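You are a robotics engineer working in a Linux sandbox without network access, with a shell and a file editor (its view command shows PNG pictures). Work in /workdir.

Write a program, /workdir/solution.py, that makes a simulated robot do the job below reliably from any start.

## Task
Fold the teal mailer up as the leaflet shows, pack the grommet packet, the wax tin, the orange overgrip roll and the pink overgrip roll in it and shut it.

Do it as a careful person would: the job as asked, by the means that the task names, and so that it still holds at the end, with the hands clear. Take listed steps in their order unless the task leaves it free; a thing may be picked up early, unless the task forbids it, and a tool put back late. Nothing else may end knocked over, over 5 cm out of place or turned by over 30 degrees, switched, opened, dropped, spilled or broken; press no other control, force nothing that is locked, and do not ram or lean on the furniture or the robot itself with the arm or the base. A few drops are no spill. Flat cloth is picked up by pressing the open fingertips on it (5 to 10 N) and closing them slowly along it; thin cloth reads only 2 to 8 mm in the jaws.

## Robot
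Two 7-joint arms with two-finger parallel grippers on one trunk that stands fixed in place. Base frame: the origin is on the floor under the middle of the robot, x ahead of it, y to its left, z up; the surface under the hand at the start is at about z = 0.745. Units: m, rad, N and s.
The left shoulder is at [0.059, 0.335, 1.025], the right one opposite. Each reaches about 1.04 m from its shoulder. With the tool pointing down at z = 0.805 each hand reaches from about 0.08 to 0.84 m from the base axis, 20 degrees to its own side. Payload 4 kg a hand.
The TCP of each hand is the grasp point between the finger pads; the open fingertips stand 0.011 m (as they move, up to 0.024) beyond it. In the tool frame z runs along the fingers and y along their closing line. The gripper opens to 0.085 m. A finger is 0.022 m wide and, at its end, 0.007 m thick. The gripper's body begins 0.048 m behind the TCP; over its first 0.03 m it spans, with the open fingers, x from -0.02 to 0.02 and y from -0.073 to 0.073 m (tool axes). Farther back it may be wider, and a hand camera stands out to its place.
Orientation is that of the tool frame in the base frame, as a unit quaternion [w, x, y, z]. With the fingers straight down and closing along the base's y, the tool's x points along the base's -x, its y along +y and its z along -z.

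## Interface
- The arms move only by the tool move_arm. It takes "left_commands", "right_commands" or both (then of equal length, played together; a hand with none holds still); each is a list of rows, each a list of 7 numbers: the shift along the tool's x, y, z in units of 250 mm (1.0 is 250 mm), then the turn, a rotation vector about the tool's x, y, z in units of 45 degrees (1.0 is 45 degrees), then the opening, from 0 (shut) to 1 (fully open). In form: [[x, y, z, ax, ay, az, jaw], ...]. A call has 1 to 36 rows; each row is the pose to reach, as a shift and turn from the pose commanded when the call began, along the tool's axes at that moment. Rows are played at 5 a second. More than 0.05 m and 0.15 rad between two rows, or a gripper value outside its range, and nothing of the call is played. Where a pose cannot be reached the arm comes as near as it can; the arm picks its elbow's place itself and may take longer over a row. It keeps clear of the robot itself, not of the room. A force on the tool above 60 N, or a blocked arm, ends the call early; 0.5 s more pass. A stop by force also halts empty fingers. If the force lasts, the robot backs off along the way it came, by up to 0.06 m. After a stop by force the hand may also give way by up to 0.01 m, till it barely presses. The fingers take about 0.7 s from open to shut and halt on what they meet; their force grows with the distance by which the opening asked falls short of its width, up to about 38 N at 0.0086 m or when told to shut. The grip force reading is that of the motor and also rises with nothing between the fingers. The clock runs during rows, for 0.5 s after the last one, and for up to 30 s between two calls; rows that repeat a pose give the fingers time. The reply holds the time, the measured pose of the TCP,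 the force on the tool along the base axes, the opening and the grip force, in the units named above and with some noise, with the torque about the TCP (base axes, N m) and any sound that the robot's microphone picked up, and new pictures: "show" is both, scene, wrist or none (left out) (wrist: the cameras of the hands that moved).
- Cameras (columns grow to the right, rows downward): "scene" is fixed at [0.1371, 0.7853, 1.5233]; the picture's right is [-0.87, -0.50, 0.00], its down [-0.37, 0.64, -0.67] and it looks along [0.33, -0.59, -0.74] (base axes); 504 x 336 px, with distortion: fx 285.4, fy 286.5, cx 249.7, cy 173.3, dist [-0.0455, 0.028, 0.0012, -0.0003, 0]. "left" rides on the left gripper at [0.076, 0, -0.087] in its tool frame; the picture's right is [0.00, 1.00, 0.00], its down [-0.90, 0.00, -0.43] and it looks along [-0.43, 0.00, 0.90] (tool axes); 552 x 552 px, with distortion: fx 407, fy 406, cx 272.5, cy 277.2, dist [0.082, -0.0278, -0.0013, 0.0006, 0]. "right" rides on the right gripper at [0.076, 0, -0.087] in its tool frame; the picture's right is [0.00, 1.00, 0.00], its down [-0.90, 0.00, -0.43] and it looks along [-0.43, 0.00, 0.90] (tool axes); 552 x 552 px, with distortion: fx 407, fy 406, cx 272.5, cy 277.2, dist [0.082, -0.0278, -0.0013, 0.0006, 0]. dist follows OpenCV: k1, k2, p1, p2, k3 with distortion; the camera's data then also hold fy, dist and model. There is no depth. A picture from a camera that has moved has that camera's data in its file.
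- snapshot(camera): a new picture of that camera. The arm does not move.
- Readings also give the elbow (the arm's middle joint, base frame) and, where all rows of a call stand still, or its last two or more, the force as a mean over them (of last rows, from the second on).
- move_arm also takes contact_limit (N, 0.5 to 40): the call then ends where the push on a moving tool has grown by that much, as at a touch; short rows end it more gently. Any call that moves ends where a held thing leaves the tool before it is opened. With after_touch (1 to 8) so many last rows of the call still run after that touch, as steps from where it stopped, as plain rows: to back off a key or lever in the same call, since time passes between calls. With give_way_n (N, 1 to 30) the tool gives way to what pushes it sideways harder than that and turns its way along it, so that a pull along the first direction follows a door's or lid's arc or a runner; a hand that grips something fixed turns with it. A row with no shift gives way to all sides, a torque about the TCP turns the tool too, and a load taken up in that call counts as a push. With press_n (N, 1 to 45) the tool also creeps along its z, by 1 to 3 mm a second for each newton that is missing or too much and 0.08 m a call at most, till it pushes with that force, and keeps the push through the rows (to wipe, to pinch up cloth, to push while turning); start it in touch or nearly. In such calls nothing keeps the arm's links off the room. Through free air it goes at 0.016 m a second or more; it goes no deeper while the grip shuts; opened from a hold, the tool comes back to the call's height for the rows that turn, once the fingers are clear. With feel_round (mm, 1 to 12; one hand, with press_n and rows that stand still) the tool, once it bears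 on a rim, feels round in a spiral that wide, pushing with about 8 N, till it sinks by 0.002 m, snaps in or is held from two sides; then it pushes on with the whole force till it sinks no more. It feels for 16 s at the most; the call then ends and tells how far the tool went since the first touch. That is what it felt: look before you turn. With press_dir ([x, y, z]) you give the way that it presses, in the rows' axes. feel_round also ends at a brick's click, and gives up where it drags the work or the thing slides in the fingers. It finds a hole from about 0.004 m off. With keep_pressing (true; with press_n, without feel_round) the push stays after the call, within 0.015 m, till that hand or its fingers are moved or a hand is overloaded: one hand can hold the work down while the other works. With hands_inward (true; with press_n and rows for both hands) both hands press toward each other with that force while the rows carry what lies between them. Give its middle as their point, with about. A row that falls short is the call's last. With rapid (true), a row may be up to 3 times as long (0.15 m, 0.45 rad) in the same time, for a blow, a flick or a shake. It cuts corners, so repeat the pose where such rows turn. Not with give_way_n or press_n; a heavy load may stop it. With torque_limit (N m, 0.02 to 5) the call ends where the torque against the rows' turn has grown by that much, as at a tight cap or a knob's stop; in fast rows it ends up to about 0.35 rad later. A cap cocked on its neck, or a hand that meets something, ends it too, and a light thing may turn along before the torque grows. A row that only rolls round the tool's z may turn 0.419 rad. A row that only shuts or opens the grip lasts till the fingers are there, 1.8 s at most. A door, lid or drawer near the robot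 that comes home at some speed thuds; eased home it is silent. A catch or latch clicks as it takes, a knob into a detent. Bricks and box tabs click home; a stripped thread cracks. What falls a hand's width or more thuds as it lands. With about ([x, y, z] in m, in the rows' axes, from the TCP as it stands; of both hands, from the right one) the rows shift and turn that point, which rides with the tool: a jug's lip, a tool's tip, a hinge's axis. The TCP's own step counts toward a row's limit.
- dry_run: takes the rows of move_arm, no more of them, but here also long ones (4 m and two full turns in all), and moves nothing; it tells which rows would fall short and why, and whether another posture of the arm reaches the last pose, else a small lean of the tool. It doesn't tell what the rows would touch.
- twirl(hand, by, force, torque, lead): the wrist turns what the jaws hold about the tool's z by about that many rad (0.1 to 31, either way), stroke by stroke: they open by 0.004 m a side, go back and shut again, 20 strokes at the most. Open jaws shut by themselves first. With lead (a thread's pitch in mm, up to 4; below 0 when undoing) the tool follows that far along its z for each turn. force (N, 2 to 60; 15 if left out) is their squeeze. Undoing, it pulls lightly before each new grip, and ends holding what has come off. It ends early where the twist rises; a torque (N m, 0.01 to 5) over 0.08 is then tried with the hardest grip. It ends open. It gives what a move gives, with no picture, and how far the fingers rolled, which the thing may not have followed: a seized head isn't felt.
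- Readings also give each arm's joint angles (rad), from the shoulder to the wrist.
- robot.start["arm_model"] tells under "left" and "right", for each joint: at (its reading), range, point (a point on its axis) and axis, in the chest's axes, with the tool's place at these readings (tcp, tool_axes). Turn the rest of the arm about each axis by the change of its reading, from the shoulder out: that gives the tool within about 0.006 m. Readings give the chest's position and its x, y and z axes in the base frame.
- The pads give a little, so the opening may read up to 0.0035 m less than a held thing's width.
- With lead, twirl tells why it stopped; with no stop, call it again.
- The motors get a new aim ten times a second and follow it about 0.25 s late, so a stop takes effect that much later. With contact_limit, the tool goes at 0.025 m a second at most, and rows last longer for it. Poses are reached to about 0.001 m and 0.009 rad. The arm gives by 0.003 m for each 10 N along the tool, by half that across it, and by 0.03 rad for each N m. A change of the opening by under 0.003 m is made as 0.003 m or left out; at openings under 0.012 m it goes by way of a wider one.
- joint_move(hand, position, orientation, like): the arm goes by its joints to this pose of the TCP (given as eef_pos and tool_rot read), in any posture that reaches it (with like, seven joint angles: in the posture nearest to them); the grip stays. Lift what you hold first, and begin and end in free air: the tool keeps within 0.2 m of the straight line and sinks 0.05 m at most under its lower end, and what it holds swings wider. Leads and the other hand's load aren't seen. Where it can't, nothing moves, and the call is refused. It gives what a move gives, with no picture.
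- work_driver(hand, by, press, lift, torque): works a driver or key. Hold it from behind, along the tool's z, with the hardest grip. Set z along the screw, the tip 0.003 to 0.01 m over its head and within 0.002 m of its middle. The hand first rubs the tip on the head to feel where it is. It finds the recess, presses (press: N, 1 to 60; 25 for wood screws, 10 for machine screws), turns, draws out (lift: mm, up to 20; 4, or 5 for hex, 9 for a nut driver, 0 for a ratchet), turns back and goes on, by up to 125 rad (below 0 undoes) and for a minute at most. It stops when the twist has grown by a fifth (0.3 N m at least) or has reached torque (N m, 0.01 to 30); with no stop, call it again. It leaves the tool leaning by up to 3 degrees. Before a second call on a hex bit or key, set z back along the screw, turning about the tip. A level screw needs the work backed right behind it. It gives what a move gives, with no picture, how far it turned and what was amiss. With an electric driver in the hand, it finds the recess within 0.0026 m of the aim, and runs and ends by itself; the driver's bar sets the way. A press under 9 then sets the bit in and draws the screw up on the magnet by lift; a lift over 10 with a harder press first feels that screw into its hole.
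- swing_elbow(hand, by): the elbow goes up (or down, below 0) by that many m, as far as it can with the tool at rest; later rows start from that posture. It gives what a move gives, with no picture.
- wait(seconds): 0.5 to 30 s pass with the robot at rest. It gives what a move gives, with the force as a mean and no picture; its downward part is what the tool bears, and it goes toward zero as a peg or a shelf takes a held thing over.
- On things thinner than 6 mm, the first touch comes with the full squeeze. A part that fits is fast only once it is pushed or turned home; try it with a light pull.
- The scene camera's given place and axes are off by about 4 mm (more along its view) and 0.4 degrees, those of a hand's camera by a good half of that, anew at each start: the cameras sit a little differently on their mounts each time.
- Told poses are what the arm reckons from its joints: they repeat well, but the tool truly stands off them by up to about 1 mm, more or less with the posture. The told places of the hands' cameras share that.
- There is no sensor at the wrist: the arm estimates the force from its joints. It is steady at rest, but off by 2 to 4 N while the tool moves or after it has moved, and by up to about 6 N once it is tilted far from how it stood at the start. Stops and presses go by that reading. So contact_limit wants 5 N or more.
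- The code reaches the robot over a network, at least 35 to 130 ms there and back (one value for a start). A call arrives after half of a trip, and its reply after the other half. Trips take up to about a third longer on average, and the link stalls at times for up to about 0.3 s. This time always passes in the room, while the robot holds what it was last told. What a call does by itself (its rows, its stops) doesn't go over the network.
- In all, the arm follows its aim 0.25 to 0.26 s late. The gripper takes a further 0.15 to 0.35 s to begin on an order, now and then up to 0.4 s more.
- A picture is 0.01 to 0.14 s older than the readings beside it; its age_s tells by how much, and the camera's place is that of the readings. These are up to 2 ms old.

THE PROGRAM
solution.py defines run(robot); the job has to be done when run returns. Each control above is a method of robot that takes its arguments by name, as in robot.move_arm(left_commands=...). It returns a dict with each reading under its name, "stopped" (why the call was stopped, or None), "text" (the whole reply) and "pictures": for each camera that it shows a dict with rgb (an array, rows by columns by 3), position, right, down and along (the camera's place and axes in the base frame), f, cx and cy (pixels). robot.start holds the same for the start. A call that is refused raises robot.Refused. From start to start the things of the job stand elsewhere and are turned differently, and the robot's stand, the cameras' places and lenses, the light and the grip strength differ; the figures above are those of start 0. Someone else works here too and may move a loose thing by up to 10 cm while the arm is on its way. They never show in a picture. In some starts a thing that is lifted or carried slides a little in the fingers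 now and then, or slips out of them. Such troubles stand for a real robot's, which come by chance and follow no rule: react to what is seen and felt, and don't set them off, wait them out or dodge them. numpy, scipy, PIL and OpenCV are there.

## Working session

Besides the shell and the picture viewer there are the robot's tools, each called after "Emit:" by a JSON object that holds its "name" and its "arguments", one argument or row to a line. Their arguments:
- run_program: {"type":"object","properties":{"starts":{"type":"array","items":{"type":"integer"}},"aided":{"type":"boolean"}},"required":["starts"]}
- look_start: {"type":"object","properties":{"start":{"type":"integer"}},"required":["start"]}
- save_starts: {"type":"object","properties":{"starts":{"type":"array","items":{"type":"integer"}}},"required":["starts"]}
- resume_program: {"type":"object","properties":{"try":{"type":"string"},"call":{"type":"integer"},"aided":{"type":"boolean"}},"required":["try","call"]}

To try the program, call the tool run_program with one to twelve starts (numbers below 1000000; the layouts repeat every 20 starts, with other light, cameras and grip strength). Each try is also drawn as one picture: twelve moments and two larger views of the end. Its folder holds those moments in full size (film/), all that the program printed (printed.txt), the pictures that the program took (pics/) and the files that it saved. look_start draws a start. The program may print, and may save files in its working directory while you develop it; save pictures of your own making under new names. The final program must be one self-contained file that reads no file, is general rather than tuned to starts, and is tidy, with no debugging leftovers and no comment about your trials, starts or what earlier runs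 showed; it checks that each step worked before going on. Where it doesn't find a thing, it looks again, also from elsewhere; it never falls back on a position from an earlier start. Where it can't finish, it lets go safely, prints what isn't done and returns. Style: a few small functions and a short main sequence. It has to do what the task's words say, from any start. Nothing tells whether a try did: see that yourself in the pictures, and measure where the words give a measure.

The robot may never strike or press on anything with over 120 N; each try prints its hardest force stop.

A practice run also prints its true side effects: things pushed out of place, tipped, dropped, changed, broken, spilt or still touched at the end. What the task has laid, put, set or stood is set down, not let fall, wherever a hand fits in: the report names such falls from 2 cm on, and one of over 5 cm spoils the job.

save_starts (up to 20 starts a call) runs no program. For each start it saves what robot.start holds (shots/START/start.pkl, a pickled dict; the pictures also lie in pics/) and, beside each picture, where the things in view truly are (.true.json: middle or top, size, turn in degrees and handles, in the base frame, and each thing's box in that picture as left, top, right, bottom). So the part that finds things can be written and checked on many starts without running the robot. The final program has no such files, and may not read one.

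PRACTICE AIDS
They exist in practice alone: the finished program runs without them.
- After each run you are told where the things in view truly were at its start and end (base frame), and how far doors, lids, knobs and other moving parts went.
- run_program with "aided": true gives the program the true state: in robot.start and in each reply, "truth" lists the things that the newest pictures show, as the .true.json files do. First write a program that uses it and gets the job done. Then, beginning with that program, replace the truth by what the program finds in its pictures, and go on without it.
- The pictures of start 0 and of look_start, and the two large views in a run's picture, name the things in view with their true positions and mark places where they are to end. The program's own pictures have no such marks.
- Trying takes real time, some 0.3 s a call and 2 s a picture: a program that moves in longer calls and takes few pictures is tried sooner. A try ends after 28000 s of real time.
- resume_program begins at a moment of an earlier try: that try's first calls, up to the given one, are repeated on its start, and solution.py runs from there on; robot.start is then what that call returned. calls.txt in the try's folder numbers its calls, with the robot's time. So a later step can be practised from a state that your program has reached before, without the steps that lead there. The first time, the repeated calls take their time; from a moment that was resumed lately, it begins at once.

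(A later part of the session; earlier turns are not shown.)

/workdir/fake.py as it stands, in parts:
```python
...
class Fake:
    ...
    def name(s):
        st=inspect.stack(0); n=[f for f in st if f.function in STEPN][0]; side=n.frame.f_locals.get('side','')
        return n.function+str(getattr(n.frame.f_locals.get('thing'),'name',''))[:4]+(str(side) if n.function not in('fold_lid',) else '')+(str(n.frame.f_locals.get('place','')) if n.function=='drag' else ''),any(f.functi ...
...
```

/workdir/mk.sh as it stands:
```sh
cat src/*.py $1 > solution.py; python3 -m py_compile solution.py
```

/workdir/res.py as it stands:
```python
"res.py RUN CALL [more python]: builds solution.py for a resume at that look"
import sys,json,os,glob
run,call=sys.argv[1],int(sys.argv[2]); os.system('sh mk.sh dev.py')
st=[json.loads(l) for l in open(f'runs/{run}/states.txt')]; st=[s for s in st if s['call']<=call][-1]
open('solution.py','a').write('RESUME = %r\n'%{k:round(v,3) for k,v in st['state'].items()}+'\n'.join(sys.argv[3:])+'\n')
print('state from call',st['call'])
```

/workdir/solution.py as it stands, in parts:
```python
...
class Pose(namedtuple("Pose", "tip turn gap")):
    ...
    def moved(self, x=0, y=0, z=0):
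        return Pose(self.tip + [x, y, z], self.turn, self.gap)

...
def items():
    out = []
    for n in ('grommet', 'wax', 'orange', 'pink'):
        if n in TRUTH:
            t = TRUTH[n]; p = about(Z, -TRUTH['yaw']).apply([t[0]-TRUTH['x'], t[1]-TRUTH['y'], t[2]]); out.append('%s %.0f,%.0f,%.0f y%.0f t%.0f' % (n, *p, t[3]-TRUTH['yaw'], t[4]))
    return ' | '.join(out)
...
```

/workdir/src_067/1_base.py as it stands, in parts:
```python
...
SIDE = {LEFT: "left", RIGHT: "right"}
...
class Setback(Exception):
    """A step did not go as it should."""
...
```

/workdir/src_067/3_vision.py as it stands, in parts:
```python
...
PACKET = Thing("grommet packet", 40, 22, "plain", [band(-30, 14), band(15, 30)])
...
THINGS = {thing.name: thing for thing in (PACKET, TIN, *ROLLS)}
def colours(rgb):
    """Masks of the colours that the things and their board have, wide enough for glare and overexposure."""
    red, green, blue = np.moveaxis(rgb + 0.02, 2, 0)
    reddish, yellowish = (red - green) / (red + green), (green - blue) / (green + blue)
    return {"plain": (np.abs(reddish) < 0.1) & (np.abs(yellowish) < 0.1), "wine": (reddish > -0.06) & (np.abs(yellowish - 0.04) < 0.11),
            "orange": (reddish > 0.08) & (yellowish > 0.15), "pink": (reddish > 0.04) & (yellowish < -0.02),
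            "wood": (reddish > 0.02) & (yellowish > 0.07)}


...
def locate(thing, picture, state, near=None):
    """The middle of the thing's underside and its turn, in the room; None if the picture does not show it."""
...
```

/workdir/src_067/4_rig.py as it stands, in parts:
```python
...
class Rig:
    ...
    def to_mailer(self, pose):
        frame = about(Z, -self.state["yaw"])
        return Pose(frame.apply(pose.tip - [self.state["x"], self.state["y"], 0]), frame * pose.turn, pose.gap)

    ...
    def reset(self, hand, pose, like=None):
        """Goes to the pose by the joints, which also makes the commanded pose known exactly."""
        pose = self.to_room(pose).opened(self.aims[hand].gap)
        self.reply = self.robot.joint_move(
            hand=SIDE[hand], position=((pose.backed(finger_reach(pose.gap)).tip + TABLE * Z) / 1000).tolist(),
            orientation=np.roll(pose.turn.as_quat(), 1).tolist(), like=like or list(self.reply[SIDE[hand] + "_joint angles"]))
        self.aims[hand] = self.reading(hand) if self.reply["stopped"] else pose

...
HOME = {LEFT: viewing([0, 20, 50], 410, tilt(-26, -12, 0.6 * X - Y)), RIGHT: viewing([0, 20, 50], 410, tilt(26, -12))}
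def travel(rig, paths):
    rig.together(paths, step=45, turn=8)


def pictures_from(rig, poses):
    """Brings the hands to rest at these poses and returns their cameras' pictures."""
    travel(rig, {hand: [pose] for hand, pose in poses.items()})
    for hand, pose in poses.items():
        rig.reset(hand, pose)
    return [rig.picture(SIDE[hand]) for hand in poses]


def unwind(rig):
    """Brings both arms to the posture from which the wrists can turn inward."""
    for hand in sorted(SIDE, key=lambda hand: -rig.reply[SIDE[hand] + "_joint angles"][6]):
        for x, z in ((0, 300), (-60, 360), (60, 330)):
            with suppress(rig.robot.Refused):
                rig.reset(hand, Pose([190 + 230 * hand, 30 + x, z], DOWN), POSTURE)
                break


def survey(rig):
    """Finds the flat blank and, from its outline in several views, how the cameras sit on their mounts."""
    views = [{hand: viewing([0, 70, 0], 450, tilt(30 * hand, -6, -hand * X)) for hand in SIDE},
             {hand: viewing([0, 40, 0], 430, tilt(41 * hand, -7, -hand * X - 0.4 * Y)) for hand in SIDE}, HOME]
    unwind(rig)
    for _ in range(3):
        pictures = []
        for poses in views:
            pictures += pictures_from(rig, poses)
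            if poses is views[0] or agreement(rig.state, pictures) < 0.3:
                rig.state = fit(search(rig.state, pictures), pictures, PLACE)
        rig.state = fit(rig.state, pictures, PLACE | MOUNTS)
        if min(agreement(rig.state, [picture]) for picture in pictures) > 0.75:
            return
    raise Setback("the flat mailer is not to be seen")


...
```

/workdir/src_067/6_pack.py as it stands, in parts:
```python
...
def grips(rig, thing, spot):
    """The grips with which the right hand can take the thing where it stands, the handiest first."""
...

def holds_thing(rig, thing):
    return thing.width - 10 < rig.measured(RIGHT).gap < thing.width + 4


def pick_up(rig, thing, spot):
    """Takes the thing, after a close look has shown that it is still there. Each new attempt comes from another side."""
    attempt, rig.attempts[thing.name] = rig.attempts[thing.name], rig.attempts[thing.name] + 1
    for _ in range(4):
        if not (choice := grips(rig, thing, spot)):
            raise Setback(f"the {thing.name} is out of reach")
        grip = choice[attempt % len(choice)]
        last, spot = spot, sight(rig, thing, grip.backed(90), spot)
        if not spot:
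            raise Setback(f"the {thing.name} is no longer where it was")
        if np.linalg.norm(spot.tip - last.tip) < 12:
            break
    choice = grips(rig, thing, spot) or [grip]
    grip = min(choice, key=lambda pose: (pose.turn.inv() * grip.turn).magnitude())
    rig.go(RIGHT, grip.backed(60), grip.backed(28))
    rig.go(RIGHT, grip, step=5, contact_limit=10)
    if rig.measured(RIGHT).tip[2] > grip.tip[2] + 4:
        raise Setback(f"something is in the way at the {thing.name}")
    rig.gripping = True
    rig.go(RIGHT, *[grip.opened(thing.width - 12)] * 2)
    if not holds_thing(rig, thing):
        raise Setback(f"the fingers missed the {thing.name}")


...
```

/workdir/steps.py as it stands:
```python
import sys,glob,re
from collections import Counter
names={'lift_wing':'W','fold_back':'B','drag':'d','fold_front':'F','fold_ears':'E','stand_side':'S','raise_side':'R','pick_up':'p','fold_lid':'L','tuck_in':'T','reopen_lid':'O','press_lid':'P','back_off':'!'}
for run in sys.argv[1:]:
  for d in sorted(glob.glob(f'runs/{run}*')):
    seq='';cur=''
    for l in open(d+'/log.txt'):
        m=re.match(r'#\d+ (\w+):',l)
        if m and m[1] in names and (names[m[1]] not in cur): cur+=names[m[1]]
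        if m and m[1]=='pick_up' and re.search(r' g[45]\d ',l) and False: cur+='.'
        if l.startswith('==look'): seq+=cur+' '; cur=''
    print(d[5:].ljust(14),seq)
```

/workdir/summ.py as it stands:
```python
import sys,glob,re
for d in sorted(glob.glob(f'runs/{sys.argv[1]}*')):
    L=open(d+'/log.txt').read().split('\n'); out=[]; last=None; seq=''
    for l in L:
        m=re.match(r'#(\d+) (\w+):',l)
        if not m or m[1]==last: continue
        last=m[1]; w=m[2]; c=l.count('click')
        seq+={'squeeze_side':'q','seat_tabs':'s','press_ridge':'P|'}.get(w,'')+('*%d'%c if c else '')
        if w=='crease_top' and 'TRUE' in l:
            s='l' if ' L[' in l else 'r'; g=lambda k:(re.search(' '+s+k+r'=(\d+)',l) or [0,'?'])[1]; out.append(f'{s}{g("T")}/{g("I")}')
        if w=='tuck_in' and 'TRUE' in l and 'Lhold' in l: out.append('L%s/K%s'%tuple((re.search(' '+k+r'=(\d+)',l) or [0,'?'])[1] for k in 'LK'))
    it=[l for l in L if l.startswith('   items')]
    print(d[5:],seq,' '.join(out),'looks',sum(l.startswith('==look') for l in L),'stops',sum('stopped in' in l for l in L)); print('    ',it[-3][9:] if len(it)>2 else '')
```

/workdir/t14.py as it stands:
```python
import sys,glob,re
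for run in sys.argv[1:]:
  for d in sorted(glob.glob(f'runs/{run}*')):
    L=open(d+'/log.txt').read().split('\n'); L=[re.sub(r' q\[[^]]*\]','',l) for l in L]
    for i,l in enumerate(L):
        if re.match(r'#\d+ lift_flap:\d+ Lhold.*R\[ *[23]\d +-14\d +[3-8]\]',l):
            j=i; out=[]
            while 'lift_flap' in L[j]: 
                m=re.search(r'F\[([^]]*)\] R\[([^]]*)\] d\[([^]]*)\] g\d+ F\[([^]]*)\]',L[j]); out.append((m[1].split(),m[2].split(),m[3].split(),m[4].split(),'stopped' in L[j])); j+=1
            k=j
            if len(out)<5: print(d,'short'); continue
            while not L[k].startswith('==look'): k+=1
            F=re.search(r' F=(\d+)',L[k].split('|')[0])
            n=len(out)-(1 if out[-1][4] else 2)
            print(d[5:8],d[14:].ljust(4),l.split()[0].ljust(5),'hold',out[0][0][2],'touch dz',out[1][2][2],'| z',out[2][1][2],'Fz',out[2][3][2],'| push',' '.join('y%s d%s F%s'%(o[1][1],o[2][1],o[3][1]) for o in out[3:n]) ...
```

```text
truly, parts that move: teal mailer right outer wall turns from 90 (shut) to 0 (open) degrees: 0 at the start, 0 to 90.4 on the way, 89.6 at the end; teal mailer right back ear turns from 90 (shut) to 0 (open) degrees: 0 at the start, -1.2 to 155.2 on the way, 89.6 at the end; teal mailer right wall top turns from 90 (shut) to 0 (open) degrees: 0 at the start, 0 to 98.8 on the way, 92.7 at the end; teal mailer right inner wall turns from 90 (shut) to 0 (open) degrees: 0 at the start, 0 to 104.9 on the way, 86.7 at the end; teal mailer back wall turns from 90 (shut) to 0 (open) degrees: -0 at the start, -0.1 to 94.5 on the way, 91.1 at the end; teal mailer right front ear turns from 90 (shut) to 0 (open) degrees: -0 at the start, -0.8 to 153.9 on the way, 89.6 at the end; teal mailer front wall turns from 90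 (shut) to 0 (open) degrees: 0 at the start, 0 to 91.2 on the way, 89.2 at the end; teal mailer right lid wing turns from 90 (shut) to 0 (open) degrees: 0 at the start, 0 to 90.7 on the way, 89 at the end
The mailer is folded, packed and shut.

start 212: the program ran to its end; ended at 758 s after 460 calls; force stops 0; side effects: none; picture: runs/072_start212/film.png
truly, at the start (base frame, m): teal mailer middle [0.365, 0.259, 0.746], turned -80.0 degrees; grommet packet middle [0.429, -0.137, 0.765], turned 100.0 degrees; teal mailer inside top [0.369, 0.26, 0.748], turned -80.0 degrees; wax tin middle [0.419, -0.053, 0.764], turned 96.0 degrees; orange overgrip roll middle [0.528, -0.126, 0.767], turned 96.0 degrees; pink overgrip roll middle [0.519, -0.042, 0.767], turned 116.0 degrees; order board middle [0.472, -0.09, 0.749], turned 96.0 degrees; teal mailer back wall middle [0.462, 0.276, 0.746], turned to -0.0 degrees (shut 90.0, open 0.0); teal mailer lid middle [0.556, 0.293, 0.746], turned to 0.0 degrees (shut 90.0, open 0.0); teal mailer right back ear middle [0.483, 0.148, 0.746], turned to 0.0 degrees (shut 90.0, open 0.0); teal mailer left back ear middle [0.437, 0.404, 0.746], turned to 0.0 degrees (shut 90.0, open 0.0); teal mailer right lid wing middle [0.578, 0.18, 0.746], turned to 0.0 degrees (shut 90.0, open 0.0); teal mailer right inner wall middle [0.401, 0.058, 0.746], turned to 0.0 degrees (shut 90.0, open 0.0); teal mailer left lid wing middle [0.538, 0.407, 0.746], turned to 0.0 degrees (shut 90.0, open 0.0); teal mailer right outer wall middle [0.389, 0.126, 0.746], turned to 0.0 degrees (shut 90.0, open 0.0); teal mailer left outer wall middle [0.341, 0.392, 0.746], turned to 0.0 degrees (shut 90.0, open 0.0)
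truly, at the end (base frame, m): teal mailer middle [0.544, 0.163, 0.746], turned -86.0 degrees; teal mailer right wall top middle [0.552, 0.063, 0.809], turned to 92.5 degrees (shut 90.0, open 0.0); teal mailer left wall top middle [0.537, 0.263, 0.81], turned to 90.4 degrees (shut 90.0, open 0.0); teal mailer right lid wing middle [0.551, 0.071, 0.785], turned to 89.0 degrees (shut 90.0, open 0.0); teal mailer right front ear middle [0.515, 0.06, 0.777], turned to 89.6 degrees (shut 90.0, open 0.0); teal mailer left lid wing middle [0.537, 0.255, 0.785], turned to 89.0 degrees (shut 90.0, open 0.0); teal mailer lid middle [0.545, 0.163, 0.808], turned to 90.0 degrees (shut 90.0, open 0.0); teal mailer right outer wall middle [0.552, 0.06, 0.778], turned to 89.6 degrees (shut 90.0, open 0.0); teal mailer left front ear middle [0.5, 0.26, 0.777], turned to 89.6 degrees (shut 90.0, open 0.0); teal mailer right inner wall middle [0.552, 0.067, 0.778], turned to 86.9 degrees (shut 90.0, open 0.0); teal mailer left outer wall middle [0.537, 0.266, 0.778], turned to 89.6 degrees (shut 90.0, open 0.0); teal mailer left inner wall middle [0.537, 0.259, 0.778], turned to 89.0 degrees (shut 90.0, open 0.0); teal mailer tuck flap middle [0.481, 0.158, 0.779], turned to 89.6 degrees (shut 90.0, open 0.0); teal mailer front wall middle [0.478, 0.158, 0.778], turned to 89.2 degrees (shut 90.0, open 0.0); order board middle [0.472, -0.09, 0.749], turned 96.0 degrees; teal mailer back wall middle [0.61, 0.168, 0.778], turned to 91.1 degrees (shut 90.0, open 0.0)
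truly, parts that move: teal mailer back wall turns from 90 (shut) to 0 (open) degrees: -0 at the start, -0.1 to 94.8 on the way, 91.1 at the end; teal mailer lid turns from 90 (shut) to 0 (open) degrees: 0 at the start, -2.7 to 90 on the way, 90 at the end; teal mailer right back ear turns from 90 (shut) to 0 (open) degrees: 0 at the start, -1.2 to 153.4 on the way, 89.6 at the end; teal mailer left back ear turns from 90 (shut) to 0 (open) degrees: 0 at the start, -1.2 to 155.9 on the way, 90 at the end; teal mailer right lid wing turns from 90 (shut) to 0 (open) degrees: 0 at the start, 0 to 90.9 on the way, 89 at the end; teal mailer right inner wall turns from 90 (shut) to 0 (open) degrees: 0 at the start, 0 to 104.4 on the way, 86.9 at the end; teal mailer left lid wing turns from 90 (shut) to 0 (open) degrees: 0 at the start, 0 to 90.6 on the way, 89 at the end; teal mailer right outer wall turns from 90 (shut) to 0 (open) degrees: 0 at the start, 0 to 90.4 on the way, 89.6 at the end
Setback in 'pack': the fingers missed the orange overgrip roll.
The mailer is folded, packed and shut.
```

```bash
cd /workdir; python3 steps.py 072; python3 t14.py 072; python3 summ.py 072
```

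```text
072_start1     W B d F E E S S R R d p p p p d L T P 
072_start109   W B d F E E S S! S R R d p p p p d L T P 
072_start118   W B d F E E S S R R d p p! p p p d L T P 
072_start119   W B d F E E S S R d R d p p p! p p d L T P 
072_start200   W B d F E E S S R R d p p p p d L T P 
072_start202   W B d F E E S S R R d p p p p d L T P 
072_start205   W B d F E E S S R R d p p p p d L T P 
072_start207   W B d F E E S S R R d p p p p d L T P 
072_start210   W B d F E E S S R R d p p p p d L T P 
072_start212   W B d F E E S S R R d p p p! p p d L T P 
072_start3     W B d F E E S S R R d p! p! p! p! p p p p d L T P 
072_start4     W B d F E E S S! S R d R d p p p p d L T P 
072 1    #82   hold 37 touch dz 2.8 | z 0 Fz 0 | push y-141 d-15. F-16 | arc d -9.9  F= 68
072 109  #82   hold 34 touch dz 3.6 | z 1 Fz 0 | push y-141 d-15. F-16 | arc d -10.5  F= 68
072 118  #83   hold 35 touch dz 2.7 | z 0 Fz 1 | push y-140 d-14.1 F-19 | arc d -6.3  F= 68
072 119  #83   hold 35 touch dz 2.7 | z 0 Fz 1 | push y-140 d-13.9 F-18 | arc d -8.3  F= 68
072 200  #82   hold 35 touch dz 2.2 | z -1 Fz 2 | push y-142 d-15.8 F-19 | arc d -7.3  F= 68
072 202  #83   hold 41 touch dz 3. | z 0 Fz 0 | push y-140 d-14.1 F-17 | arc d -9.9  F= 68
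072 205  #82   hold 33 touch dz 2.4 | z -1 Fz 2 | push y-140 d-13.6 F-15 | arc d -6.3  F= 68
072 207  #83   hold 38 touch dz 3. | z 0 Fz 1 | push y-140 d-14.3 F-18 | arc d -9.  F= 68
072 210  #83   hold 38 touch dz 3.1 | z 0 Fz 1 | push y-140 d-14.3 F-16 | arc d -10.1  F= 68
072 212  #82   hold 39 touch dz 3. | z 0 Fz 1 | push y-140 d-13.9 F-18 | arc d -5.1  F= 68
runs/072_start212 short
072 3    #83   hold 37 touch dz 3.2 | z 0 Fz 1 | push y-142 d-15.6 F-20 | arc d -9.4  F= 68
072 4    #83   hold 33 touch dz 2.9 | z 0 Fz 3 | push y-140 d-14. F-16 | arc d -8.  F= 68
runs/072_start4 short
072_start1 qqs*2sP|qqs*2sP| L50/K86 L67/K118 L81/K97 L81/K97 looks 19 stops 1
     grommet -34,-24,14 y0 t0 | wax 32,21,13 y251 t0 | orange 31,-33,16 y249 t0 | pink -33,39,16 y-89 t0
072_start109 qqs*2sP|qqs*2sP| L51/K86 L70/K113 L82/K96 L82/K96 looks 20 stops 1
     grommet -31,-23,14 y0 t0 | wax 32,23,13 y20 t0 | orange 32,-31,16 y-68 t0 | pink -32,39,16 y-5 t0
072_start118 qqs*2sP|qqs*2sP| L48/K88 L68/K114 L80/K98 L80/K98 looks 20 stops 0
     grommet -31,-24,14 y0 t0 | wax 32,24,13 y-49 t0 | orange 32,-31,16 y-91 t0 | pink -33,41,16 y-69 t0
072_start119 qqs*2sP|qqs*2sP| L50/K86 L70/K109 L81/K97 L81/K97 looks 21 stops 0
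     grommet -33,-24,14 y180 t0 | wax 32,27,13 y102 t0 | orange 31,-30,16 y152 t0 | pink -31,37,16 y111 t0
072_start200 qqs*2sP|qqs*2sP| L49/K87 L69/K116 L81/K97 L81/K97 looks 19 stops 1
     grommet -31,-22,14 y181 t0 | wax 33,22,13 y39 t0 | orange 33,-31,16 y38 t0 | pink -31,40,16 y105 t0
072_start202 qqs*2sP|qqs*2sP| L50/K85 L70/K117 L82/K97 L82/K97 looks 19 stops 1
     grommet -32,-26,14 y0 t0 | wax 33,23,13 y-90 t0 | orange 32,-31,16 y-90 t0 | pink -31,38,16 y-69 t0
072_start205 qqs*2sP|qqs*2sP| L49/K86 L69/K112 L81/K97 L81/K97 looks 19 stops 1
     grommet -34,-25,14 y180 t0 | wax 30,21,13 y70 t0 | orange 29,-34,16 y68 t0 | pink -35,40,16 y89 t0
072_start207 qqs*2sP|qqs*2sP| L50/K87 L69/K115 L81/K97 L81/K97 looks 19 stops 2
     grommet -33,-23,14 y179 t0 | wax 31,27,13 y175 t0 | orange 31,-31,16 y175 t0 | pink -33,40,16 y196 t0
072_start210 qqs*2sP|qqs*2sP| L49/K87 L70/K113 L82/K97 L82/K97 looks 19 stops 0
     grommet -31,-25,14 y0 t0 | wax 35,22,13 y-25 t0 | orange 34,-32,16 y-23 t0 | pink -30,39,16 y84 t0
072_start212 qqs*2sP|qqs*2sP| L51/K86 L70/K109 L81/K97 L81/K97 looks 20 stops 0
     grommet -31,-25,14 y180 t0 | wax 32,21,13 y188 t0 | orange 33,-34,16 y239 t0 | pink -31,40,16 y207 t0
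072_start3 qqs*2sP|qqs*2sP| L52/K85 L71/K109 L83/K95 L83/K95 looks 23 stops 6
     grommet -33,-26,14 y179 t0 | wax 33,21,13 y252 t0 | orange 32,-35,16 y159 t0 | pink -31,38,16 y183 t0
072_start4 qqs*2sP|qqs*2sP| L49/K84 L69/K111 L81/K97 L81/K97 looks 21 stops 1
     grommet -33,-21,14 y180 t0 | wax 31,25,13 y85 t0 | orange 29,-30,16 y219 t0 | pink -34,41,16 y151 t0
```

```bash
cd /workdir && cp -r src src_072; for s in 109 4; do echo "--- $s"; grep -B6 -A0 "passed its limit" runs/072_start$s/log.txt | sed -E 's/ q\[[^]]*\]//g' | cut -c1-150; done; grep -E "^~~sight|pick_up:9(88|92)|^   items" runs/072_start3/log.txt | sed -E 's/ q\[[^]]*\]//g' | cut -c1-130 | sed -n 3,24p
```

```text
--- 109
#177 lift_flap:661 Lhold F[-1 -3 32] R[244   0   0] d[ 6.5 -0.5  0.4] g0 F[ 8 -1  3]
#178 lift_flap:669 Lhold F[-1 -3 32] R[220   0  48] d[2.9 0.4 0.8] g0 F[3 1 4]
#179 lift_flap:670 Lhold F[-1 -3 32] R[254   0  10] d[ 0.6 -0.4  0.3] g0 F[0 0 0]
#180 stand_side:791 Lhold F[-1 -3 32] R[137  -1 112] d[ 0.1 -1.   0.7] g0 F[ 2 -1  1]
#181 stand_side:792 Lhold F[-1 -2 32] R[245   0  75] d[-0.3 -0.2 -0.2] g0 F[0 0 1]
#182 stand_side:793 Lhold F[-1 -2 33] R[210   0  33] d[ 0.9 -0.3  0.1] g0 F[ 3  1 -2]
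#183 stand_side:794 Lhold F[-2  1  4] R[167   1  22] d[ 58.5   1.2 -31.8] g0 F[ 2  1 -1] stopped in row 8 (left hand): the force on the tool passed it
--- 4
#178 lift_flap:661 Lhold F[ 1 -6 34] R[246   0   0] d[ 6.8 -0.3  0.6] g0 F[8 1 5]
#179 lift_flap:669 Lhold F[ 0 -6 33] R[225   0  49] d[5.5 0.  1.8] g0 F[ 8 -1  6]
#180 lift_flap:670 Lhold F[ 1 -6 34] R[256   0  10] d[ 0.7 -0.1 -0.1] g0 F[-2  1  3]
#181 stand_side:791 Lhold F[ 1 -6 33] R[138  -1 112] d[ 1.  -0.6  0.4] g0 F[0 1 3]
#182 stand_side:792 Lhold F[ 0 -6 34] R[245   1  75] d[ 0.3  0.6 -0. ] g0 F[ 0  1 -2]
#183 stand_side:793 Lhold F[ 1 -5 33] R[208   0  33] d[-0.7  0.1 -0.2] g0 F[0 3 1]
#184 stand_side:794 Lhold F[0 1 0] R[166   3  24] d[ 57.9   2.9 -29.9] g0 F[-2  4  1] stopped in row 8 (left hand): the force on the tool passed its l
~~sight #272 grommet packet (array([ 345.8, -217.2,    9. ]), 74) true [345, -217, 20, 75.0, 0] err [ 0.8 -0.2  0. ]
~~sight #275 grommet packet (array([ 346.4, -217.6,    9. ]), 74) true [345, -217, 20, 75.0, 0] err [ 1.4 -0.6  0. ]
#277 pick_up:988 R[ 439 -158   31] d[-0.3 -1.1 12. ] g61 F[1 0 2] stopped in row 6 (right hand): the force on the tool changed by 
   items grommet 412,-140,20 y155 t0 | wax 364,-117,19 y153 t0 | orange 484,-67,22 y153 t0 | pink 410,-28,22 y173 t0
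~~sight #289 grommet packet (array([ 358.8, -189.2,    9. ]), 74) true [357, -188, 20, 73.0, 0] err [ 1.8 -1.2  0. ]
~~sight #292 grommet packet (array([ 359. , -189.1,    9. ]), 74) true [357, -188, 20, 73.0, 0] err [ 2.  -1.1  0. ]
#294 pick_up:988 R[ 413 -141   30] d[-0.1 -0.2 11.4] g60 F[-1 -1  3] stopped in row 6 (right hand): the force on the tool changed 
   items grommet 412,-140,20 y155 t0 | wax 357,-114,19 y152 t0 | orange 484,-67,22 y153 t0 | pink 410,-28,22 y173 t0
~~sight #306 wax tin (array([ 376.6, -131. ,    9. ]), 0) true [375, -130, 19, 70.0, 0] err [ 1.6 -1.   0.5]
~~sight #309 wax tin (array([ 376.3, -130.7,    9. ]), 0) true [375, -130, 19, 70.0, 0] err [ 1.3 -0.7  0.5]
#311 pick_up:988 R[ 357 -119   33] d[-0.4 -3.4 14.2] g71 F[0 0 5] stopped in row 5 (right hand): the force on the tool changed by 
   items grommet 412,-140,20 y155 t0 | wax 357,-114,19 y152 t0 | orange 484,-67,22 y153 t0 | pink 410,-28,22 y173 t0
~~sight #323 wax tin (array([ 376.5, -131.5,    9. ]), 0) true [375, -130, 19, 70.0, 0] err [ 1.5 -1.5  0.5]
~~sight #326 wax tin (array([ 375.7, -130.5,    9. ]), 0) true [375, -130, 19, 70.0, 0] err [ 0.7 -0.5  0.5]
#328 pick_up:988 R[ 357 -116   26] d[-0.9 -0.4  6.8] g70 F[0 1 1] stopped in row 6 (right hand): the force on the tool changed by 
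   items grommet 416,-142,20 y161 t0 | wax 357,-114,19 y152 t0 | orange 484,-67,22 y153 t0 | pink 410,-28,22 y173 t0
~~sight #340 orange overgrip roll (array([ 441.4, -250.3,    9. ]), 0) true [439, -250, 22, 71.0, 0] err [ 2.4 -0.3 -0. ]
~~sight #343 orange overgrip roll (array([ 440.6, -250.5,    9. ]), 0) true [439, -250, 22, 71.0, 0] err [ 1.6 -0.5 -0. ]
#345 pick_up:988 R[486 -67  19] d[ 0.7  0.3 -0.4] g66 F[-1  0  1]
#346 pick_up:992 R[486 -67  20] d[0.7 0.6 0.9] g38 F[0 0 0]
~~sight #356 orange overgrip roll (array([417.6, 205. ,   0. ]), 0) true [416, 204, 16, 77.0, 0] err [ 1.6  1.  -3. ]
   items grommet 416,-142,20 y161 t0 | wax 358,-114,19 y152 t0 | orange 32,-27,16 y159 t0 | pink 410,-28,22 y173 t0
```

```bash
cd /workdir && grep -H "put_in.*held thing left" runs/*/log.txt | sed -E 's/ q\[[^]]*\]//g; s/log.txt//' | cut -c6-125; python3 - <<'E'
p='src/6_pack.py'; s=open(p).read()
s=s.replace('''def holds_thing(rig, thing):''','''def neighbours(rig, thing):
    """The middles and radii of discs that cover the other loose things in the right hand's view."""
    picture, discs = rig.picture("right"), []
    for other in THINGS.values():
        if other is not thing and other.name not in rig.packed and (spot := locate(other, picture, rig.state)):
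            spot, shifts = rig.to_mailer(spot), (-14, 0, 14) if other is PACKET else (0,)
            discs += [(spot.tip + spot.turn.apply(shift * Y), other.width / 2) for shift in shifts]
    return discs


def has_room(grip, discs):
    """Whether the open fingers come down clear of the discs."""
    corners = grip.tip + grip.turn.apply([[x, side * (grip.gap / 2 + y), 0] for side, x, y in product(SIDE, (-11, 0, 11), (0, 12))])
    return all(np.linalg.norm((corners - middle)[:, :2], axis=1).min() > radius + 3 for middle, radius in discs)


def holds_thing(rig, thing):''')
s=s.replace('''    for _ in range(4):
        if not (choice := grips(rig, thing, spot)):
            raise Setback(f"the {thing.name} is out of reach")
        grip = choice[attempt % len(choice)]
''','''    discs = neighbours(rig, thing) if attempt < 4 else []
    for _ in range(4):
        if not (choice := [grip for grip in grips(rig, thing, spot) if has_room(grip, discs)]):
            raise Setback(f"the fingers can't get at the {thing.name}")
        grip = choice[attempt % len(choice)]
''')
open(p,'w').write(s)
E
sed -n '/^def pick_up/,/^def follow/p' src/6_pack.py; grep -n "^==look" runs/072_start3/log.txt | sed -n 11,13p | cut -c1-60
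```

```text
058_start0/:#337 put_in:1010 R[341 -23  52] d[165.9 -50.    0. ] g37 F[ 1  0 -2] stopped in row 8 (right hand): the held
058_start4/:#496 put_in:1010 R[ 337 -120   52] d[162.  -93.4   0.1] g32 F[0 0 1] stopped in row 13 (right hand): the hel
058_start4/:#540 put_in:1010 R[ 466 -107   52] d[ 291.2 -144.9   -0.2] g32 F[-2  1  1] stopped in row 6 (right hand): th
063_start6/:#357 put_in:1028 R[175 -27  52] d[0.  0.2 0.3] g32 F[2 2 0] stopped in row 14 (right hand): the held thing l
063_start6/:#401 put_in:1028 R[175 -26  52] d[-0.5  0.5  0.4] g30 F[1 1 0] stopped in row 18 (right hand): the held thin
067_start12/:#333 put_in:1022 R[251 -33  52] d[ 75.9 -60.3   0.2] g37 F[-1  0 -1] stopped in row 6 (right hand): the hel
def pick_up(rig, thing, spot):
    """Takes the thing, after a close look has shown that it is still there. Each new attempt comes from another side."""
    attempt, rig.attempts[thing.name] = rig.attempts[thing.name], rig.attempts[thing.name] + 1
    discs = neighbours(rig, thing) if attempt < 4 else []
    for _ in range(4):
        if not (choice := [grip for grip in grips(rig, thing, spot) if has_room(grip, discs)]):
            raise Setback(f"the fingers can't get at the {thing.name}")
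        grip = choice[attempt % len(choice)]
        last, spot = spot, sight(rig, thing, grip.backed(90), spot)
        if not spot:
            raise Setback(f"the {thing.name} is no longer where it was")
        if np.linalg.norm(spot.tip - last.tip) < 12:
            break
    choice = grips(rig, thing, spot) or [grip]
    grip = min(choice, key=lambda pose: (pose.turn.inv() * grip.turn).magnitude())
    rig.go(RIGHT, grip.backed(60), grip.backed(28))
    rig.go(RIGHT, grip, step=5, contact_limit=10)
    if rig.measured(RIGHT).tip[2] > grip.tip[2] + 4:
        raise Setback(f"something is in the way at the {thing.name}")
    rig.gripping = True
    rig.go(RIGHT, *[grip.opened(thing.width - 12)] * 2)
    if not holds_thing(rig, thing):
        raise Setback(f"the fingers missed the {thing.name}")


def follow_mailer(rig):
202:==look #268 t=459 cpu=0.4 TRUE x=438 y=239 yaw=-82 B=91 
216:==look #285 t=482 cpu=0.4 TRUE x=438 y=239 yaw=-82 B=91 
230:==look #302 t=506 cpu=0.4 TRUE x=438 y=239 yaw=-82 B=91 
```

```bash
cd /workdir && python3 res.py 072_start3 285 "MAXSET=8; STOP=lambda rig: len(rig.packed)==4"; python3 -c "import solution"
```

```text
state from call 285
```

Emit:
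{"name": "resume_program", "arguments": {
  "try": "072_start3",
  "call": 285,
  "aided": true
}}

```text
start 3: the program ran to its end; ended at 651 s after 132 calls; force stops 0; side effects: none; picture: runs/073_start3/film.png
truly, at the start (base frame, m): teal mailer middle [0.358, 0.216, 0.746], turned -75.0 degrees; grommet packet middle [0.345, -0.217, 0.765], turned 75.0 degrees; teal mailer inside top [0.362, 0.217, 0.748], turned -75.0 degrees; wax tin middle [0.373, -0.138, 0.764], turned 71.0 degrees; orange overgrip roll middle [0.439, -0.25, 0.767], turned 71.0 degrees; pink overgrip roll middle [0.467, -0.171, 0.767], turned 91.0 degrees; order board middle [0.404, -0.193, 0.749], turned 71.0 degrees; red scrap tray middle [0.491, -0.425, 0.759], turned -90.0 degrees; teal mailer right lid wing middle [0.577, 0.153, 0.746], turned to 0.0 degrees (shut 90.0, open 0.0); teal mailer right back ear middle [0.484, 0.115, 0.746], turned to 0.0 degrees (shut 90.0, open 0.0); teal mailer back wall middle [0.453, 0.241, 0.746], turned to -0.0 degrees (shut 90.0, open 0.0); teal mailer lid middle [0.546, 0.265, 0.746], turned to 0.0 degrees (shut 90.0, open 0.0); teal mailer right outer wall middle [0.392, 0.085, 0.746], turned to 0.0 degrees (shut 90.0, open 0.0); teal mailer tuck flap middle [0.636, 0.288, 0.746], turned to -0.0 degrees (shut 90.0, open 0.0); teal mailer right wall top middle [0.401, 0.052, 0.746], turned to 0.0 degrees (shut 90.0, open 0.0); teal mailer left lid wing middle [0.519, 0.377, 0.746], turned to 0.0 degrees (shut 90.0, open 0.0)
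truly, at the end (base frame, m): teal mailer middle [0.438, 0.239, 0.746], turned -82.0 degrees; grommet packet middle [0.416, 0.268, 0.759], turned 98.0 degrees; teal mailer inside top [0.442, 0.24, 0.748], turned -82.0 degrees; wax tin middle [0.47, 0.211, 0.758], turned 171.0 degrees; orange overgrip roll middle [0.417, 0.204, 0.761], turned 78.0 degrees; pink overgrip roll middle [0.472, 0.276, 0.761], turned 101.0 degrees; teal mailer tuck flap middle [0.505, 0.249, 0.967], turned to 0.1 degrees (shut 90.0, open 0.0); teal mailer right lid wing middle [0.52, 0.134, 0.876], turned to 0.1 degrees (shut 90.0, open 0.0); teal mailer left lid wing middle [0.486, 0.363, 0.876], turned to 4.1 degrees (shut 90.0, open 0.0); teal mailer lid middle [0.504, 0.249, 0.874], turned to -1.3 degrees (shut 90.0, open 0.0); teal mailer right wall top middle [0.452, 0.14, 0.809], turned to 92.8 degrees (shut 90.0, open 0.0); teal mailer left wall top middle [0.424, 0.338, 0.81], turned to 90.0 degrees (shut 90.0, open 0.0); teal mailer right outer wall middle [0.452, 0.137, 0.778], turned to 89.6 degrees (shut 90.0, open 0.0); teal mailer right inner wall middle [0.451, 0.144, 0.778], turned to 86.6 degrees (shut 90.0, open 0.0); teal mailer left front ear middle [0.388, 0.333, 0.776], turned to 89.6 degrees (shut 90.0, open 0.0); teal mailer left outer wall middle [0.423, 0.342, 0.778], turned to 89.6 degrees (shut 90.0, open 0.0)
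truly, parts that move: teal mailer right lid wing turns from 90 (shut) to 0 (open) degrees: 0 at the start, 0 to 0.3 on the way, 0.1 at the end; teal mailer right back ear turns from 90 (shut) to 0 (open) degrees: 0 at the start, -1.2 to 154.8 on the way, 89.6 at the end; teal mailer back wall turns from 90 (shut) to 0 (open) degrees: -0 at the start, -0.1 to 94.5 on the way, 90.6 at the end; teal mailer lid turns from 90 (shut) to 0 (open) degrees: 0 at the start, -1.4 to 7.1 on the way, -1.3 at the end; teal mailer right outer wall turns from 90 (shut) to 0 (open) degrees: 0 at the start, 0 to 90.4 on the way, 89.6 at the end; teal mailer tuck flap turns from 90 (shut) to 0 (open) degrees: -0 at the start, -0 to 0.2 on the way, 0.1 at the end; teal mailer right wall top turns from 90 (shut) to 0 (open) degrees: 0 at the start, -1.1 to 99.1 on the way, 92.8 at the end; teal mailer left lid wing turns from 90 (shut) to 0 (open) degrees: 0 at the start, 0 to 79.1 on the way, 4.1 at the end
Setback in 'pack': the fingers can't get at the grommet packet.
Setback in 'pack': the fingers can't get at the grommet packet.
```

```bash
cd /workdir && d=$(ls -d runs/* | tail -1); echo $d; python3 steps.py 073; grep -E "pick_up:.*stopped|^   items" $d/log.txt | cut -c1-140 | tail -8
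```

```text
runs/073_start3
073_start3        p p p p 
   items grommet 412,-140,20 y155 t0 | wax 364,-117,19 y153 t0 | orange 484,-67,22 y153 t0 | pink 410,-28,22 y173 t0
   items grommet 412,-140,20 y155 t0 | wax 364,-117,19 y153 t0 | orange 484,-67,22 y153 t0 | pink 410,-28,22 y173 t0
   items grommet 412,-140,20 y155 t0 | wax 364,-117,19 y153 t0 | orange 484,-67,22 y153 t0 | pink 410,-28,22 y173 t0
   items grommet 412,-140,20 y155 t0 | wax 32,28,13 y253 t0 | orange 484,-67,22 y153 t0 | pink 410,-28,22 y173 t0
   items grommet 412,-140,20 y155 t0 | wax 32,28,13 y253 t0 | orange 32,-26,16 y160 t0 | pink 410,-28,22 y173 t0
   items grommet 412,-140,20 y155 t0 | wax 32,28,13 y253 t0 | orange 32,-26,16 y160 t0 | pink -32,39,16 y183 t0
   items grommet -32,-18,14 y180 t0 | wax 32,28,13 y253 t0 | orange 32,-26,16 y160 t0 | pink -32,39,16 y183 t0
```

```bash
cd /workdir && python3 - <<'E'
import glob
p='src/4_rig.py'; s=open(p).read()
old=s[s.index('def pictures_from'):s.index('def unwind')]
s=s.replace(old,'''def pictures_from(rig, poses):
    """Brings the hands to rest at these poses, or as near as they come, and returns their cameras' pictures."""
    with suppress(Setback, rig.robot.Refused):
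        travel(rig, {hand: [pose] for hand, pose in poses.items()})
        for hand, pose in poses.items():
            rig.reset(hand, pose)
    return [rig.picture(SIDE[hand]) for hand in poses]


''')
s=s.replace('''    for _ in range(3):
        pictures = pictures_from(rig, HOME)
''','''    for aside in (0, 0, -40, 40):
        pictures = pictures_from(rig, {hand: pose.moved(aside) for hand, pose in HOME.items()})
''')
open(p,'w').write(s)
fs=sorted(glob.glob('src/*.py'))
for f in fs:
    s=open(f).read().strip('\n'); open(f,'w').write(s+('\n' if f==fs[-1] else '\n\n\n'))
E
sh mk.sh; python3 -c "import solution"; python3 -m pyflakes solution.py 2>&1 | head; wc solution.py; awk 'length>130' solution.py | cut -c1-60; grep -n "#" solution.py | grep -v "# -----"; grep -nE "open\(|truth|import " solution.py; sed -n 1,25p fake.py | cut -c1-160
```

```text
python3.13: No module named pyflakes
 1254  7334 58568 solution.py
    return {"plain": (np.abs(reddish) < 0.1) & (np.abs(yello
    corners = grip.tip + grip.turn.apply([[x, side * (grip.g
358:# A thing is known by the colour of its top and by the shapes that the top has and lacks.
7:import re
8:from collections import Counter, namedtuple
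9:from contextlib import suppress
10:from functools import partial
11:from itertools import product
13:import cv2
14:import numpy as np
15:from scipy.ndimage import map_coordinates
16:from scipy.spatial.transform import Rotation
import sys,pickle,inspect,numpy as np
import solution as S
from solution import *
import col
from kin import ARM
np.set_printoptions(precision=2,suppress=True,linewidth=200)
STEPN={'survey','unwind','look','lift_wing','fold_back','drag','fold_front','fold_ears','stand_side','roll_side','squeeze_side','fold_lid','tuck_in','press_lid'
class Fake:
    Refused=KeyError
    def __init__(s,i,collide):
        s.start=pickle.load(open(f'shots/{i}/start.pkl','rb')); s.r=dict(s.start,text='',stopped=None); s.collide=collide
        s.q={h:np.array(s.start[h+'_joint angles']) for h in ARM}; s.cmd={h:(np.array(s.start[h+'_eef_pos']),Rotation.from_quat(np.roll(s.start[h+'_tool_rot'],-
        s.rec={}; s.calls=0; s.rows=0
    def name(s):
        st=inspect.stack(0); n=[f for f in st if f.function in STEPN][0]; side=n.frame.f_locals.get('side','')
        return n.function+str(getattr(n.frame.f_locals.get('thing'),'name',''))[:4]+(str(side) if n.function not in('fold_lid',) else '')+(str(n.frame.f_locals.
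    def note(s,k,key,v,line):
        d=s.rec.setdefault(k,{})
        if key not in d or v<d[key][0]: d[key]=(v,line)
    def move_arm(s,left_commands=None,right_commands=None,**k):
        C={h:c for h,c in(('left',left_commands),('right',right_commands)) if c}; nm,free,line=s.name(); base=dict(s.cmd); s.calls+=1
        for i in range(len(next(iter(C.values())))):
            s.rows+=1
            for h,c in C.items():
                p0,R0,_=base[h]; r=np.array(c[i]); p=p0+R0.apply(r[:3]*.25); R=R0*Rotation.from_rotvec(r[3:6]*np.pi/4)
```

```bash
cd /workdir && python3 - <<'E'
p='src/6_pack.py'; s=open(p).read()
s=s.replace("""    corners = grip.tip + grip.turn.apply([[x, side * (grip.gap / 2 + y), 0] for side, x, y in product(SIDE, (-11, 0, 11), (0, 12))])
    return all(np.linalg.norm((corners - middle)[:, :2], axis=1).min() > radius + 3 for middle, radius in discs)
""","""    corners = [[x, side * (grip.gap / 2 + y), 0] for side, x, y in product(SIDE, (-11, 0, 11), (0, 12))]
    corners = grip.tip + grip.turn.apply(corners)
    return all(np.linalg.norm((corners - middle)[:, :2], axis=1).min() > radius + 3 for middle, radius in discs)
""")
open(p,'w').write(s)
p='src/3_vision.py'; s=open(p).read()
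s=s.replace("""< 0.1), "wine": (reddish""","""< 0.1),
            "wine": (reddish""").replace("""(yellowish > 0.15), "pink":""","""(yellowish > 0.15),
            "pink":""")
open(p,'w').write(s)
E
sh mk.sh; python3 - <<'E'
import ast,re
src=open('/workdir/solution.py').read(); t=ast.parse(src)
used={}
for n in ast.walk(t):
    if isinstance(n,ast.Name) and isinstance(n.ctx,ast.Load): used[n.id]=used.get(n.id,0)+1
    if isinstance(n,ast.Attribute) and isinstance(n.ctx,ast.Load): used[n.attr]=used.get(n.attr,0)+1
for n in ast.walk(t):
    if isinstance(n,(ast.FunctionDef,ast.ClassDef)) and n.name not in used and not n.name.startswith('__'): print('unused def',n.name)
    if isinstance(n,ast.FunctionDef):
        loads={x.id for x in ast.walk(n) if isinstance(x,ast.Name) and isinstance(x.ctx,ast.Load)}
        for x in ast.walk(n):
            if isinstance(x,ast.Name) and isinstance(x.ctx,ast.Store) and x.id not in loads and x.id!='_': print('unused var',n.name,x.id)
        for a in n.args.args:
            if a.arg not in loads: print('unused arg',n.name,a.arg)
        if n.end_lineno-n.lineno>24: print('long',n.name,n.end_lineno-n.lineno)
for n in t.body:
    if isinstance(n,ast.Assign):
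        for x in ast.walk(n.targets[0]):
            if isinstance(x,ast.Name) and x.id not in used: print('unused global',x.id)
E
python3 -c "import solution"; cp -r src src_074; cp solution.py final_074.py
```

```text
long lift_flap 26
long stand_side 28
long raise_side 25
unused def run
```

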